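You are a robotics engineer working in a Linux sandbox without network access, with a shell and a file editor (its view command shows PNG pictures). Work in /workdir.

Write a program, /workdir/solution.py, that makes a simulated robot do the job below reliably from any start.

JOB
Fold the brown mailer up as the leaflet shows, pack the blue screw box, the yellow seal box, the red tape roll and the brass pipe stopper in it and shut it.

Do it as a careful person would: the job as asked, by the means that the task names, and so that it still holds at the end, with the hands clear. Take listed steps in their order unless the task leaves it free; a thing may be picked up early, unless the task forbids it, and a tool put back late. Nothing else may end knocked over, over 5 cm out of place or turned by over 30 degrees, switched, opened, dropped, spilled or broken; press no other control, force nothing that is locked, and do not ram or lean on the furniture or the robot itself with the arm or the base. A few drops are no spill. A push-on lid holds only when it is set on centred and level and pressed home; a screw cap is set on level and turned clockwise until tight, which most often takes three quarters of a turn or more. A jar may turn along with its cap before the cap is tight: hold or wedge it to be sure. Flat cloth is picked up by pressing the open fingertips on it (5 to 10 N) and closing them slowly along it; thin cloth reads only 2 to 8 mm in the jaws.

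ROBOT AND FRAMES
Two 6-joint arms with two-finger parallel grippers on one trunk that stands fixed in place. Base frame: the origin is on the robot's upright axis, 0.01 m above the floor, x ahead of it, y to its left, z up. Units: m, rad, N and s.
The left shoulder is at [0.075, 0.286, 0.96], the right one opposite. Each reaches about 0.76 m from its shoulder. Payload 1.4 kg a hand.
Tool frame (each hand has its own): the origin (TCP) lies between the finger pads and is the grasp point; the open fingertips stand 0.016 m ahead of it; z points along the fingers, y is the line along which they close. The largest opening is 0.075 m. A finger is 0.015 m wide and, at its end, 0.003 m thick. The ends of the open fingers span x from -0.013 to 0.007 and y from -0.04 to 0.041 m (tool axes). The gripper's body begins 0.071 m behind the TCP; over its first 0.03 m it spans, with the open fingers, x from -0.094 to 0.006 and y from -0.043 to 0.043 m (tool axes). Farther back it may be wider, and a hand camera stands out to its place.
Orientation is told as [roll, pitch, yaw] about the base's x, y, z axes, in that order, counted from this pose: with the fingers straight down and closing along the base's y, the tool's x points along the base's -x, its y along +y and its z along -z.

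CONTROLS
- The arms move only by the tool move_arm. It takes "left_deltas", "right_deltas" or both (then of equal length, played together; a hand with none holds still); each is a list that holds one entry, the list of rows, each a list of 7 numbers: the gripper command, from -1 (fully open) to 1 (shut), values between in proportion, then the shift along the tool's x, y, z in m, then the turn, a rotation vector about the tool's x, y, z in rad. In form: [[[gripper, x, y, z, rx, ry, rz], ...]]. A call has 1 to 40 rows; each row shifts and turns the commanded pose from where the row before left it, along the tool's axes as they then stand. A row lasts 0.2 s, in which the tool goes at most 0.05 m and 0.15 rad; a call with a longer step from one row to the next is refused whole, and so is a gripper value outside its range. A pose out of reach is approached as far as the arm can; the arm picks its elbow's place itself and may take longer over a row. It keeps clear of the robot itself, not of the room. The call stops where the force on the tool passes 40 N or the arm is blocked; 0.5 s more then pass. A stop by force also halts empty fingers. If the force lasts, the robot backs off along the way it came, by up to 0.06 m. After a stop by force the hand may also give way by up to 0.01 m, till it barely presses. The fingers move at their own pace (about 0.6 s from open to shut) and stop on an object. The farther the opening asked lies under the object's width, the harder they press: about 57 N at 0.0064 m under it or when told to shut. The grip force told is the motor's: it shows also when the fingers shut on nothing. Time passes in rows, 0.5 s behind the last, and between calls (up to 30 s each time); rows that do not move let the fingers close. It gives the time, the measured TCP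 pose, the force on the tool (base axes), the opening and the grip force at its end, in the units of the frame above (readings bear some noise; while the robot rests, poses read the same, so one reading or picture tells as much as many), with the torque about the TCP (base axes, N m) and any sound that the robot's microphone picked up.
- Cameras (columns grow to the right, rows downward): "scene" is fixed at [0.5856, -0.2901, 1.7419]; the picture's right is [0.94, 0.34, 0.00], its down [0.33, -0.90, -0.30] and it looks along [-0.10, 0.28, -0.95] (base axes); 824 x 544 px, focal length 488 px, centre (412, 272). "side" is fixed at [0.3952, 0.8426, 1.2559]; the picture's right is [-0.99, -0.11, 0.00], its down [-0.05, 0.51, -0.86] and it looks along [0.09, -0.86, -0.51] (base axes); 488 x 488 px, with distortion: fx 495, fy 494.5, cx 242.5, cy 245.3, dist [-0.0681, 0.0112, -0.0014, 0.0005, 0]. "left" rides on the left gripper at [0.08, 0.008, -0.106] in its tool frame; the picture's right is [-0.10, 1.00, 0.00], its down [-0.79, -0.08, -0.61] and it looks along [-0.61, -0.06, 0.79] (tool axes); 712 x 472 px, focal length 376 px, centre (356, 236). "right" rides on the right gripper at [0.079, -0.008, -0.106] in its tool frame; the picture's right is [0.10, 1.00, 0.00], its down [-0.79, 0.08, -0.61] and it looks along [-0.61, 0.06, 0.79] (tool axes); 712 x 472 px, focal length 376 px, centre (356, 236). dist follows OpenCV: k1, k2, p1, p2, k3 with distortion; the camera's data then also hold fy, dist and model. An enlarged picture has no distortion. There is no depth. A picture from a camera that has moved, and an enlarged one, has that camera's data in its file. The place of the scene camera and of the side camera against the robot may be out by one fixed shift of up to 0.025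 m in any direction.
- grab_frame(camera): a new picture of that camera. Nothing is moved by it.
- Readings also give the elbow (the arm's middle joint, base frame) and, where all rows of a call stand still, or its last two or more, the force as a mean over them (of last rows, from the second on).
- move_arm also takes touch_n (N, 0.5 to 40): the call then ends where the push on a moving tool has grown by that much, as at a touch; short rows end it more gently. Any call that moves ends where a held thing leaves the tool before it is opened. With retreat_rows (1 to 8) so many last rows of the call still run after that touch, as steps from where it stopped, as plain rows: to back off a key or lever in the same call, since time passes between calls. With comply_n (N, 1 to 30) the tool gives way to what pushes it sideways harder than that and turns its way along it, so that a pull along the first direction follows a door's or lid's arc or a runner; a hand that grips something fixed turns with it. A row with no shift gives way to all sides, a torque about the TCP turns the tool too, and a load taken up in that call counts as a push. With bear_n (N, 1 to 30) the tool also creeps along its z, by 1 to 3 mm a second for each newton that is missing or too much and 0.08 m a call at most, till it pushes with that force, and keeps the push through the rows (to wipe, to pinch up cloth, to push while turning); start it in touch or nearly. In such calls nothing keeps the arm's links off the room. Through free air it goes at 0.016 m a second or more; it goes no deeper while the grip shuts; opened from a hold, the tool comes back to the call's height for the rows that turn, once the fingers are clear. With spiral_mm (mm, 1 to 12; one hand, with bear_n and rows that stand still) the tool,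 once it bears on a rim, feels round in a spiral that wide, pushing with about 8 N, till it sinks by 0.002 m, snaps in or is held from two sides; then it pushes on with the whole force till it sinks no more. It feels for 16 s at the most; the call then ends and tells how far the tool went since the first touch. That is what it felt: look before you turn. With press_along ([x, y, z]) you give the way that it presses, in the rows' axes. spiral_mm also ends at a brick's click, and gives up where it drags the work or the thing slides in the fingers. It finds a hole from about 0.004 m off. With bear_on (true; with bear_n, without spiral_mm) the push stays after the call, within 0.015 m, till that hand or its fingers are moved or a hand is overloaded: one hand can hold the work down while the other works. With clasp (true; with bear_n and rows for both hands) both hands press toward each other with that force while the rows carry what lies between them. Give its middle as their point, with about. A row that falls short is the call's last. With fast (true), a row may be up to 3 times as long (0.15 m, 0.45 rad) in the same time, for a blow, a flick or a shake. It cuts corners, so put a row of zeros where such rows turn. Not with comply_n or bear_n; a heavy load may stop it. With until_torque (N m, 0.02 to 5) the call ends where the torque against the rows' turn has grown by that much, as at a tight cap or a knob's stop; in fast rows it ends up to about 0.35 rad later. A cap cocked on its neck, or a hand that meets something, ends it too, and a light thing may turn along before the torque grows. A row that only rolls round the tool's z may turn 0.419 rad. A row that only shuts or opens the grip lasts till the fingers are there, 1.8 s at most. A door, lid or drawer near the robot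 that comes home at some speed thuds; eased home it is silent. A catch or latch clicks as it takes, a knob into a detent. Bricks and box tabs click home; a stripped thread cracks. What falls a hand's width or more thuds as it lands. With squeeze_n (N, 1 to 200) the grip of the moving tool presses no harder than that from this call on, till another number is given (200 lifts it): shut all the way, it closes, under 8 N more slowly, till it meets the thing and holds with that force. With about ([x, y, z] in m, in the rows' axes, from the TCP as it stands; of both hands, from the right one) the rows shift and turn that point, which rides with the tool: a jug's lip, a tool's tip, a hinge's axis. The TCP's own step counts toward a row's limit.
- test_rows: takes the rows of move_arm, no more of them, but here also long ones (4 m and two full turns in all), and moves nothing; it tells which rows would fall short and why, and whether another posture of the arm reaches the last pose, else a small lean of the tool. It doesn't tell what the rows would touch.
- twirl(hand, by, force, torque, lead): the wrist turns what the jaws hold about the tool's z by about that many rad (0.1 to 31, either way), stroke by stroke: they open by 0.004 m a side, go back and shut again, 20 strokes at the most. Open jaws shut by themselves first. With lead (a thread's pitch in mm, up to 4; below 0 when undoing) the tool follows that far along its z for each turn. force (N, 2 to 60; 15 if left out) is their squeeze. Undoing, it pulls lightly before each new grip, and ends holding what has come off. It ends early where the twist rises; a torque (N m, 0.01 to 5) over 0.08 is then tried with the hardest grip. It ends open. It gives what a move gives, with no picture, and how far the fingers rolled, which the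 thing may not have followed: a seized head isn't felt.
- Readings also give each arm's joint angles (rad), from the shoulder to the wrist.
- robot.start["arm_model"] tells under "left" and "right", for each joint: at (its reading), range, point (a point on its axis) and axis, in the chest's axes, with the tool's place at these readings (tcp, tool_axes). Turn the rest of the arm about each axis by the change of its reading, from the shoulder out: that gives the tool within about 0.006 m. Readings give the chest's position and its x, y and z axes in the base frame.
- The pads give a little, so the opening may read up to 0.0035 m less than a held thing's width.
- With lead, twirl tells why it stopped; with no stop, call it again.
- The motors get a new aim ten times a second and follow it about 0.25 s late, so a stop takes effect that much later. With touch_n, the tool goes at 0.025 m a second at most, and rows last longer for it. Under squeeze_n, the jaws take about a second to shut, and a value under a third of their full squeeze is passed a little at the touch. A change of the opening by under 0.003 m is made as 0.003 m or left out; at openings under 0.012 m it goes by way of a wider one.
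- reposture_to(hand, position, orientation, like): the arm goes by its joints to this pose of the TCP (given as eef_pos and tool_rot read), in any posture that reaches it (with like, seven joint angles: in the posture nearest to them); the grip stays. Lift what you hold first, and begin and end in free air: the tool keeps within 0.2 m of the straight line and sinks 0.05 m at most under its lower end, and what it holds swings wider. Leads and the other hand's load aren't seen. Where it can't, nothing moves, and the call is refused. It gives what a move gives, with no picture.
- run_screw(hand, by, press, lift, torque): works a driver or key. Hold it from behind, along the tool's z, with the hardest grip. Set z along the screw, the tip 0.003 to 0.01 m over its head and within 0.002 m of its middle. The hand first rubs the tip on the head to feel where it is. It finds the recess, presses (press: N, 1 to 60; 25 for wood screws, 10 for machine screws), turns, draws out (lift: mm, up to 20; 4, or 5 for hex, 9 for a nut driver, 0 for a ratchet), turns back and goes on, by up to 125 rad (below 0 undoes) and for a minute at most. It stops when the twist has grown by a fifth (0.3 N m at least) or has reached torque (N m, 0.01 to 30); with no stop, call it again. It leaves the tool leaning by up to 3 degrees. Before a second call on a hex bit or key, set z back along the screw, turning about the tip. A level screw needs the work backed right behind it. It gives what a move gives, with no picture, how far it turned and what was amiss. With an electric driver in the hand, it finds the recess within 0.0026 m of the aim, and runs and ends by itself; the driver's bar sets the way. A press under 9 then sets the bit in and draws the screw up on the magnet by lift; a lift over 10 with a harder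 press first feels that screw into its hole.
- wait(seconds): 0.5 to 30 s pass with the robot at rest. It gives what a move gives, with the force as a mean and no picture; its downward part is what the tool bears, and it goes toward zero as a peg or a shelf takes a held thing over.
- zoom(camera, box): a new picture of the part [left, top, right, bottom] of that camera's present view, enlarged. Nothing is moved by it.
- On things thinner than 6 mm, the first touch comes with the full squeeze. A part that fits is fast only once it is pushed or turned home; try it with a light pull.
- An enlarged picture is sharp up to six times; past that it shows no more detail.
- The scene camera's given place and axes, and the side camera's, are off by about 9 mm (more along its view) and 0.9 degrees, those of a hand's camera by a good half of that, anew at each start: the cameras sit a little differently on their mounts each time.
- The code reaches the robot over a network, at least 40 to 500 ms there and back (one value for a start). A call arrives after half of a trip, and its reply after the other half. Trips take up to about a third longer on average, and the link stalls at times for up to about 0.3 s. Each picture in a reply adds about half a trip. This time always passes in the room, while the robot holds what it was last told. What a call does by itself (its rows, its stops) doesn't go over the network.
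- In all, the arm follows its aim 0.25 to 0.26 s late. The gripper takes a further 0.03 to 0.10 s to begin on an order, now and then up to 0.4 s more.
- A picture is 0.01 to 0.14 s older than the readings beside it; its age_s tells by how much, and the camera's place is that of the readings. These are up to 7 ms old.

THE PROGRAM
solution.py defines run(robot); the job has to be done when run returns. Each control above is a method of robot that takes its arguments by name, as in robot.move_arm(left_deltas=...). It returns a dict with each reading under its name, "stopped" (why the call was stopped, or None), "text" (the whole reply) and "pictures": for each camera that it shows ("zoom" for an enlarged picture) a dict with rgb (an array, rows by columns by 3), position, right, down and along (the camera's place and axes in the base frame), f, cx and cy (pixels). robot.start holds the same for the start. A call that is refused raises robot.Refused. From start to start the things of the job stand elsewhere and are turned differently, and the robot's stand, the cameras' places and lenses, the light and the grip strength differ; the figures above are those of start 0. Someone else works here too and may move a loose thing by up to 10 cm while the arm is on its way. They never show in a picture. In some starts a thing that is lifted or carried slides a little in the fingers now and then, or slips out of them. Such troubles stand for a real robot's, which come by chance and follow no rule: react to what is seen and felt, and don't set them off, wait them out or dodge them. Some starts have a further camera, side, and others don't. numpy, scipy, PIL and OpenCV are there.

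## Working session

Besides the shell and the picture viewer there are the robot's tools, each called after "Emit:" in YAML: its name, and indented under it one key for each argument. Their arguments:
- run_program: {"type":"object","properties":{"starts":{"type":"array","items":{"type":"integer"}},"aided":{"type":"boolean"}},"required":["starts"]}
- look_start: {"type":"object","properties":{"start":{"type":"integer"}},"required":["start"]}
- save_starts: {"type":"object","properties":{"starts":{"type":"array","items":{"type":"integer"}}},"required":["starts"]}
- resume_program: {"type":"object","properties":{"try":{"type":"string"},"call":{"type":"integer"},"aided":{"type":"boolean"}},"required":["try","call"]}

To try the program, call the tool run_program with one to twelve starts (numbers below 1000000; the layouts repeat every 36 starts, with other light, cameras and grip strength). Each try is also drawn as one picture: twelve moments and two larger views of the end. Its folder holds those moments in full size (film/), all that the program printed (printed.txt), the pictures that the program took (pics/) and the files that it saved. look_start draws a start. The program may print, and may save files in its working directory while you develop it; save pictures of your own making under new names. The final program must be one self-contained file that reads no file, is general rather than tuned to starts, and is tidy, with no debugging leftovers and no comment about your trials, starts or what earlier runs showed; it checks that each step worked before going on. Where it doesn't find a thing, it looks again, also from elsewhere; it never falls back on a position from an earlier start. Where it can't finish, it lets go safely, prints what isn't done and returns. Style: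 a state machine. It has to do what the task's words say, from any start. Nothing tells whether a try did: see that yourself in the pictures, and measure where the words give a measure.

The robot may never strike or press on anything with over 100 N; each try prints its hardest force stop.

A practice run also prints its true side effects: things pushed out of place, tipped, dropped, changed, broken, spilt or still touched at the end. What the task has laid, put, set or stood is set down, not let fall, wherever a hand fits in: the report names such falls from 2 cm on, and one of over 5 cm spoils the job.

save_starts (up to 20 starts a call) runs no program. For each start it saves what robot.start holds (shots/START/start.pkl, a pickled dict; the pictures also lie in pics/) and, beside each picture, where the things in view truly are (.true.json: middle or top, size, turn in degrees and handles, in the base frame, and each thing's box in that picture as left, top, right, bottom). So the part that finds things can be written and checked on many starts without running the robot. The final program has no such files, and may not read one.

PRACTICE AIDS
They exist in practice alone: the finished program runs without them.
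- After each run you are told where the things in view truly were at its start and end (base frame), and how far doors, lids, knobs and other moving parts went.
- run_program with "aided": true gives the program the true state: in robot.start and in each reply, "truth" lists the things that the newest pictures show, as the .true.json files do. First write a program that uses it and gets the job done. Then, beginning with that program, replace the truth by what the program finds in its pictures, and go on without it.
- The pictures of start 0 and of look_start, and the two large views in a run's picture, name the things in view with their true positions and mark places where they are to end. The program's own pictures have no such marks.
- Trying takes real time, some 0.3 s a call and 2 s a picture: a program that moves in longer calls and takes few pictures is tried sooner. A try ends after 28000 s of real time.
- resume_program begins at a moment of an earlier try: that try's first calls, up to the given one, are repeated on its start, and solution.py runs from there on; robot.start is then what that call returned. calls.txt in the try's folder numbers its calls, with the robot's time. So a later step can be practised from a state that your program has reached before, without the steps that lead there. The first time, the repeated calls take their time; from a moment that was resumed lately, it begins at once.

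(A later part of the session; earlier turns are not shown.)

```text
truly, at the start (base frame, m): brown mailer middle [0.387, 0.088, 0.747], turned -18.0 degrees; blue screw box middle [0.653, -0.206, 0.758], turned -65.0 degrees; brown mailer inside top [0.388, 0.092, 0.749], turned -18.0 degrees; yellow seal box middle [0.685, -0.127, 0.758], turned -65.0 degrees; red tape roll middle [0.57, -0.169, 0.758], turned -69.0 degrees; brass pipe stopper middle [0.589, -0.241, 0.76], turned -69.0 degrees; brown mailer left outer wall middle [0.267, 0.126, 0.747], turned to -0.0 degrees (shut 90.0, open 0.0); brown mailer left front ear middle [0.251, 0.039, 0.747], turned to -0.0 degrees (shut 90.0, open 0.0); brown mailer left wall top middle [0.232, 0.137, 0.747], turned to 0.0 degrees (shut 90.0, open 0.0); brown mailer front wall middle [0.36, 0.004, 0.747], turned to 0.0 degrees (shut 90.0, open 0.0); brown mailer left back ear middle [0.304, 0.206, 0.747], turned to 0.0 degrees (shut 90.0, open 0.0); brown mailer back wall middle [0.414, 0.173, 0.747], turned to -0.0 degrees (shut 90.0, open 0.0); brown mailer left inner wall middle [0.199, 0.148, 0.747], turned to 0.0 degrees (shut 90.0, open 0.0); brown mailer right outer wall middle [0.507, 0.05, 0.747], turned to -0.0 degrees (shut 90.0, open 0.0); brown mailer left lid wing middle [0.339, 0.288, 0.747], turned to 0.0 degrees (shut 90.0, open 0.0); brown mailer right front ear middle [0.47, -0.03, 0.747], turned to -0.0 degrees (shut 90.0, open 0.0)
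truly, at the end (base frame, m): brown mailer middle [0.373, 0.042, 0.747], turned -96.0 degrees; blue screw box middle [0.398, 0.084, 0.757], turned -6.0 degrees; brown mailer inside top [0.377, 0.041, 0.749], turned -96.0 degrees; yellow seal box middle [0.405, 0.008, 0.757], turned -95.0 degrees; red tape roll middle [0.349, 0.01, 0.757], turned -29.0 degrees; brass pipe stopper middle [0.351, 0.091, 0.759], turned -66.0 degrees; brown mailer left wall top middle [0.381, 0.132, 0.812], turned to 90.0 degrees (shut 90.0, open 0.0); brown mailer left lid wing middle [0.377, 0.118, 0.824], turned to 103.1 degrees (shut 90.0, open 0.0); brown mailer tuck flap middle [0.309, 0.048, 0.867], turned to 47.0 degrees (shut 90.0, open 0.0); brown mailer left outer wall middle [0.382, 0.135, 0.78], turned to 89.6 degrees (shut 90.0, open 0.0); brown mailer left inner wall middle [0.381, 0.128, 0.78], turned to 89.4 degrees (shut 90.0, open 0.0); brown mailer right wall top middle [0.364, -0.048, 0.812], turned to 88.7 degrees (shut 90.0, open 0.0); brown mailer right front ear middle [0.333, -0.045, 0.778], turned to 89.5 degrees (shut 90.0, open 0.0); brown mailer right lid wing middle [0.362, -0.035, 0.824], turned to 101.8 degrees (shut 90.0, open 0.0); brown mailer front wall middle [0.317, 0.047, 0.779], turned to 90.9 degrees (shut 90.0, open 0.0); brown mailer right outer wall middle [0.364, -0.051, 0.78], turned to 89.6 degrees (shut 90.0, open 0.0)
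truly, parts that move: brown mailer left outer wall turns from 90 (shut) to 0 (open) degrees: -0 at the start, -0.1 to 90.5 on the way, 89.6 at the end; brown mailer left front ear turns from 90 (shut) to 0 (open) degrees: -0 at the start, -24.2 to 159.5 on the way, 89.5 at the end; brown mailer left wall top turns from 90 (shut) to 0 (open) degrees: 0 at the start, -2.7 to 91.7 on the way, 90 at the end; brown mailer front wall turns from 90 (shut) to 0 (open) degrees: 0 at the start, 0 to 146.8 on the way, 90.9 at the end; brown mailer left back ear turns from 90 (shut) to 0 (open) degrees: 0 at the start, 0 to 161.5 on the way, 89.5 at the end; brown mailer back wall turns from 90 (shut) to 0 (open) degrees: -0 at the start, -0.2 to 91.2 on the way, 91.2 at the end; brown mailer left inner wall turns from 90 (shut) to 0 (open) degrees: 0 at the start, 0 to 138.2 on the way, 89.4 at the end; brown mailer right outer wall turns from 90 (shut) to 0 (open) degrees: -0 at the start, -0.1 to 90.4 on the way, 89.6 at the end
Setback in seat_lid: the lid does not stay shut
Setback in seat_lid: the lid does not stay shut
Setback in seat_lid: the lid does not stay shut
Setback in seat_lid: the lid does not stay shut
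Setback in seat_lid: the lid does not stay shut
Not done: seat lid and all that follows it.

start 1009: the program ran to its end; ended at 2125 s after 584 calls; force stops 0; side effects: none; picture: runs/129_start1009/film.png
truly, at the start (base frame, m): brown mailer middle [0.246, 0.128, 0.746], turned -75.0 degrees; blue screw box middle [0.552, -0.145, 0.757], turned 165.0 degrees; brown mailer inside top [0.249, 0.129, 0.748], turned -75.0 degrees; yellow seal box middle [0.592, -0.22, 0.757], turned 165.0 degrees; red tape roll middle [0.634, -0.105, 0.757], turned 161.0 degrees; brass pipe stopper middle [0.567, -0.073, 0.759], turned 161.0 degrees; brown mailer back wall middle [0.332, 0.152, 0.746], turned to -0.0 degrees (shut 90.0, open 0.0); brown mailer right back ear middle [0.361, 0.041, 0.746], turned to 0.0 degrees (shut 90.0, open 0.0); brown mailer lid middle [0.416, 0.175, 0.746], turned to -0.0 degrees (shut 90.0, open 0.0); brown mailer right outer wall middle [0.279, 0.007, 0.746], turned to -0.0 degrees (shut 90.0, open 0.0); brown mailer left back ear middle [0.299, 0.262, 0.746], turned to 0.0 degrees (shut 90.0, open 0.0); brown mailer right lid wing middle [0.444, 0.073, 0.746], turned to 0.0 degrees (shut 90.0, open 0.0); brown mailer front wall middle [0.16, 0.104, 0.746], turned to 0.0 degrees (shut 90.0, open 0.0); brown mailer left outer wall middle [0.212, 0.25, 0.746], turned to -0.0 degrees (shut 90.0, open 0.0); brown mailer right wall top middle [0.289, -0.028, 0.746], turned to 0.0 degrees (shut 90.0, open 0.0); brown mailer left lid wing middle [0.387, 0.277, 0.746], turned to 0.0 degrees (shut 90.0, open 0.0)
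truly, at the end (base frame, m): brown mailer middle [0.358, 0.044, 0.746], turned -95.0 degrees; blue screw box middle [0.387, 0.088, 0.756], turned 176.0 degrees; brown mailer inside top [0.362, 0.043, 0.748], turned -95.0 degrees; yellow seal box middle [0.381, 0.004, 0.756], turned 177.0 degrees; red tape roll middle [0.344, 0.051, 0.756], turned 146.0 degrees; brass pipe stopper middle [0.336, 0.001, 0.758], turned 115.0 degrees; brown mailer left front ear middle [0.334, 0.136, 0.778], turned to 89.5 degrees (shut 90.0, open 0.0); brown mailer left wall top middle [0.366, 0.134, 0.811], turned to 89.3 degrees (shut 90.0, open 0.0); brown mailer left outer wall middle [0.366, 0.137, 0.779], turned to 89.6 degrees (shut 90.0, open 0.0); brown mailer left inner wall middle [0.366, 0.13, 0.779], turned to 90.1 degrees (shut 90.0, open 0.0); brown mailer left lid wing middle [0.366, 0.12, 0.786], turned to 103.2 degrees (shut 90.0, open 0.0); brown mailer left back ear middle [0.397, 0.131, 0.777], turned to 89.5 degrees (shut 90.0, open 0.0); brown mailer front wall middle [0.302, 0.049, 0.778], turned to 89.4 degrees (shut 90.0, open 0.0); brown mailer tuck flap middle [0.305, 0.048, 0.778], turned to 88.1 degrees (shut 90.0, open 0.0); brown mailer lid middle [0.359, 0.044, 0.809], turned to 91.5 degrees (shut 90.0, open 0.0)
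truly, parts that move: brown mailer back wall turns from 90 (shut) to 0 (open) degrees: -0 at the start, -0.1 to 90.9 on the way, 90.9 at the end; brown mailer right back ear turns from 90 (shut) to 0 (open) degrees: 0 at the start, 0 to 168.5 on the way, 89.5 at the end; brown mailer lid turns from 90 (shut) to 0 (open) degrees: -0 at the start, -2.5 to 91.5 on the way, 91.5 at the end; brown mailer right outer wall turns from 90 (shut) to 0 (open) degrees: -0 at the start, -0.2 to 90.4 on the way, 89.6 at the end; brown mailer left back ear turns from 90 (shut) to 0 (open) degrees: 0 at the start, 0 to 166.5 on the way, 89.5 at the end; brown mailer right lid wing turns from 90 (shut) to 0 (open) degrees: 0 at the start, 0 to 172 on the way, 102.3 at the end; brown mailer front wall turns from 90 (shut) to 0 (open) degrees: 0 at the start, 0 to 146.9 on the way, 89.4 at the end; brown mailer left outer wall turns from 90 (shut) to 0 (open) degrees: -0 at the start, -0.1 to 90.4 on the way, 89.6 at the end
The mailer is folded, packed and shut.
```

```bash
cd /workdir && ls
```

```text
__pycache__
ang.py
bodyfit.py
build.py
cal33.pkl
calall.pkl
calfit.py
calval.pkl
crop.py
dbg.py
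dev.py
devx.py
dry.py
ed.py
edges.pkl
feas.py
flex.pkl
flexfit.py
fr
full.py
fz.py
gfit.py
gfit2.py
guard.pkl
guard0.pkl
hook.py
kin.py
lay.py
lg
lib.py
m1.py
m2.py
m3.py
m4.py
m5.py
m6.py
m7.py
m8.py
maps.py
maps2.py
model.py
mont.py
old_lid.txt
ops.py
p36
pic.py
pics
plan36.py
pnp.py
pnp5.pkl
prim.py
rect.py
room.py
rooms.pkl
rp.py
rs
runs
search.py
shots
sl
solution.py
src
src_v11
src_v12
src_v13
src_v14
src_v15
src_v7
st.py
start0
stt.py
t_edge.py
t_lid.py
t_room.py
t_things.py
t_vis.py
tab.py
tab2.py
tips.py
top.py
top2.py
tr.py
v.py
```

```bash
cd /workdir && wc -l src/*.py && ls runs | tail -15 && ls runs/129_start1008 runs/129_start1008/film && cat runs/129_start1008/printed.txt | head -30 && tail -60 runs/129_start1008/calls.txt | cut -c1-200
```

```text
   121 src/10_geometry.py
   163 src/20_arm.py
   141 src/30_mailer.py
    65 src/35_things.py
   317 src/40_vision.py
   332 src/50_cell.py
   394 src/60_hands.py
   405 src/70_folding.py
   194 src/80_packing.py
   203 src/90_job.py
  2335 total
124_start258
125_start230
126_start230
127_start230
128_start230
129_start1000
129_start1001
129_start1002
129_start1003
129_start1004
129_start1005
129_start1006
129_start1007
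129_start1008
129_start1009
runs/129_start1008:
calls.txt
film
film.png
pics
printed.txt
solution.py

runs/129_start1008/film:
00_0s.png
01_51s.png
02_94s.png
03_187s.png
04_287s.png
05_461s.png
06_691s.png
07_857s.png
08_1031s.png
09_1173s.png
10_1460s.png
11_1769s.png
Setback in seat_lid: the lid does not stay shut
Setback in seat_lid: the lid does not stay shut
Setback in seat_lid: the lid does not stay shut
Setback in seat_lid: the lid does not stay shut
Setback in seat_lid: the lid does not stay shut
Not done: seat lid and all that follows it.
442 1500.0 s move_arm
443 1500.9 s move_arm
444 1501.8 s move_arm
445 1504.0 s move_arm
446 1512.0 s move_arm
447 1512.2 s zoom
448 1520.5 s move_arm
449 1523.9 s move_arm
450 1529.1 s move_arm
451 1535.6 s move_arm
452 1543.3 s wait
453 1545.5 s move_arm
454 1547.4 s move_arm
455 1550.5 s move_arm
456 1556.7 s move_arm
457 1558.9 s move_arm
458 1560.9 s move_arm
459 1562.0 s move_arm
460 1565.7 s move_arm
461 1568.8 s move_arm
462 1570.0 s move_arm
463 1573.2 s move_arm
464 1575.3 s move_arm
465 1580.2 s move_arm
466 1586.8 s move_arm
467 1587.1 s zoom
468 1594.6 s move_arm
469 1599.0 s move_arm
470 1609.7 s wait
471 1611.9 s move_arm
472 1617.9 s move_arm
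473 1618.1 s zoom
474 1624.7 s zoom
475 1632.2 s move_arm
476 1636.6 s move_arm
477 1647.3 s wait
478 1649.5 s move_arm
479 1655.5 s move_arm
480 1655.8 s zoom
481 1662.1 s zoom
482 1669.6 s move_arm
483 1673.9 s move_arm
484 1684.7 s wait
485 1686.9 s move_arm
486 1693.0 s move_arm
487 1693.2 s zoom
488 1699.8 s zoom
489 1707.2 s move_arm
490 1711.5 s move_arm
491 1722.2 s wait
492 1724.4 s move_arm
493 1730.5 s move_arm
494 1730.7 s zoom
495 1737.8 s zoom
496 1745.3 s move_arm
497 1749.6 s move_arm
498 1760.3 s wait
499 1762.5 s move_arm
500 1768.5 s move_arm
501 1768.8 s zoom
```

```bash
cd /workdir; cat src/90_job.py
```

```text
# ---------------------------------------------------------------- the job

# x, y and heading of the mailer about which the arms reach each part of the work best
FLAT_WORK, WALL_WORK, WING_WORK, LID_WORK = (385, 110, -50), (425, 100, -84), (370, 50, -80), (360, 50, -98)
RAISED = 16     # from this angle on a finger fits under a flap
AJAR = (30, 60), (50, 60), (70, 60), (80, 30), (55, 90)     # angles of lid and tuck on a box that is not shut
LEANING = {'back wall': range(0, 60, 2)}
TRIES = 5


def side_folds(side):
    return {f'{side} outer wall': range(0, 93, 3), f'{side} inner wall': range(0, 150, 5)}


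class Job(Packer):
    """The states of the job: each one does what is still missing of its part and gives the next state."""

    home = None     # where the tray stood
    tries = 0       # of the present state that have failed

    def review(self, folds):
        """Finds the mailer, and after a setback these folds too."""
        if self.tries and 'back wall' in folds:
            self.right_blank()
        self.locate(folds if self.tries else None)

    def find_blank(self):
        self.survey(3)
        self.map_table()
        return self.centre_blank

    def centre_blank(self):
        self.station = FLAT_WORK
        self.locate()
        self.bring()
        return self.calibrate_arms

    def calibrate_arms(self):
        self.survey(len(GAUGING))
        for side in SIDES:
            self.feel_tips(side)
        if self.search(TRAY):
            self.home = self.things[TRAY].frame
        return self.lift_edges

    def stand(self, name, least, *bent_to):
        """Raises a flap of the flat blank until it stays at the least angle or more."""
        for _ in range(5):
            if self.angles.get(name, 0) >= least:
                return
            self.locate({name: range(0, 112, 4)} if self.tries or self.angles.get(name, 0) > 60 else None)
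            if self.angles.get(name, 0) < RAISED:
                self.lift(name)
            elif self.angles[name] < least:
                self.bend(name, *bent_to)
        raise Setback(f'the {name} does not stay up')

    def lift_edges(self):
        for name in ('left inner wall', 'right inner wall', 'left back ear', 'right back ear', 'front wall'):
            self.stand(name, RAISED)
        return self.stand_flaps

    def stand_flaps(self):
        """Close to the trunk, a standing right ear is in the way of the hand that bends the front wall."""
        self.stand('left back ear', 85, 128, 158)
        if self.place[0, 3] > 355:
            self.stand('right back ear', 85, 128, 158)
        self.stand('front wall', 83, 149, 149)
        self.angles.update({f'{side} front ear': -14 for side in SIDES})      # the table has bent them back
        self.stand('right back ear', 85, 128, 158)
        return self.crease_back_wall

    def crease_back_wall(self):
        self.review(LEANING)
        self.crease_back()
        self.locate(LEANING)
        if self.angles['back wall'] < 30:
            raise Setback('the back wall does not stay up')
        return self.turn_front_ears

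    def turn_front_ears(self):
        self.station = WALL_WORK
        self.review({**LEANING, **{f'{side} front ear': range(-20, 104, 4) for side in SIDES}})
        self.bring()
        for side in SIDES:
            name = f'{side} front ear'
            if self.angles[name] < 85 or self.angles['front wall'] < 82:
                self.locate()
                self.swing_ear(side)
            if self.angles[name] < 85:
                raise Setback(f'the {name} does not stay in')
        self.locate({'front wall': range(68, 93, 4), 'back wall': range(24, 60, 2)})
        if self.angles['front wall'] < 82:
            raise Setback('the front wall leans out')
        return self.lock_right_wall

    def lock_wall(self, rolling, *raising):
        for jaws in raising:
            self.raise_side(jaws)
        self.roll(rolling)
        if rolling.side == 'right':
            self.ease_back()
        self.press_tabs(rolling)
        self.release(other(rolling.side), 40)
        self.release(rolling.side, 30)

    def lock_right_wall(self):
        self.review({'back wall': range(0, 93, 2), **side_folds('right')})
        self.lock_wall(*self.hold_back())
        return self.lock_left_wall

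    def lock_left_wall(self):
        self.review(side_folds('left'))
        self.lock_wall(*self.hold_wall())
        return self.bring_tray

    def tray_offset(self):
        return norm((self.things[TRAY].frame - self.home)[:2, 3])

    def bring_tray(self):
        self.locate()
        for name in (TRAY, *GOODS):
            self.search(name)
        if TRAY in self.things:
            if self.home is None or not self.tries and self.tray_offset() > 40:     # someone has moved it
                self.home = self.things[TRAY].frame
            self.fetch_tray()
        return self.pack_goods

    def pack_goods(self):
        for name in GOODS:
            if name not in self.packed:
                self.locate()
                self.settle(name)
        return self.return_tray

    def return_tray(self):
        if self.home is not None and self.search(TRAY) and self.tray_offset() > 15:
            frame = self.things[TRAY].frame
            self.draw_tray(level(*self.home[:3, 3], heading(frame) + (heading(self.home) - heading(frame) + 90) % 180 - 90))
        return self.fold_right_wing

    def fold_right_wing(self):
        self.station = WING_WORK
        self.review({'right wing': range(0, 112, 4)})
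        self.free_wing(self.fold_wing('right', False))
        self.release('left', 40)
        return self.fold_tuck

    def fold_tuck(self):
        self.locate()
        self.crease_tuck()
        return self.shut_box

    def shut_box(self):
        self.station = LID_WORK
        self.review({'lid': range(0, 60, 4), 'left wing': range(0, 112, 4)})
        clamp = self.fold_wing('left', True)
        self.release('right', 40)
        self.shut_lid(clamp)
        return self.seat_lid

    def seat_lid(self):
        self.locate()
        home = self.press_lid()
        self.park(*SIDES)
        view, shares = self.overhead(apply(self.place, (0, 0, 60)), 200), []
        for self.angles['lid'], self.angles['tuck'] in (*AJAR, (90, 90)):
            shares.append(self.match(view).share)
        if not home or shares[-1] < max(shares) - .05:
            raise Setback('the lid does not stay shut')

    def let_go(self):
        """Frees both hands and parks them, as far as that goes."""
        for side, arm in self.arms.items():
            arm.load = 0
            if abs(arm.joints(arm.read) - PARKED).max() > .15:
                with suppress(Exception):
                    self.release(side, min(OPEN, max(40, arm.width + 10)))
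        for side in SIDES * 2:
            with suppress(Exception):
                self.park(side)

    def work(self, state):
        """Runs the states; one that meets with a setback is begun again."""
        while state:
            try:
                self.p('==', self.n, state.__name__)
                state, self.tries = state(), 0
            except Exception as setback:        # also a refused call, or a picture that no fit makes sense of
                print(f'Setback in {state.__name__}: {setback}')
                self.p('!!', self.n, setback); self.failed()
                self.let_go()
                self.tries += 1
                if self.tries == TRIES:
                    print('Not done:', state.__name__.replace('_', ' '), 'and all that follows it.')
                    return
        print('The mailer is folded, packed and shut.')


def run(robot):
    job = Job(robot)
    job.work(job.find_blank)
```

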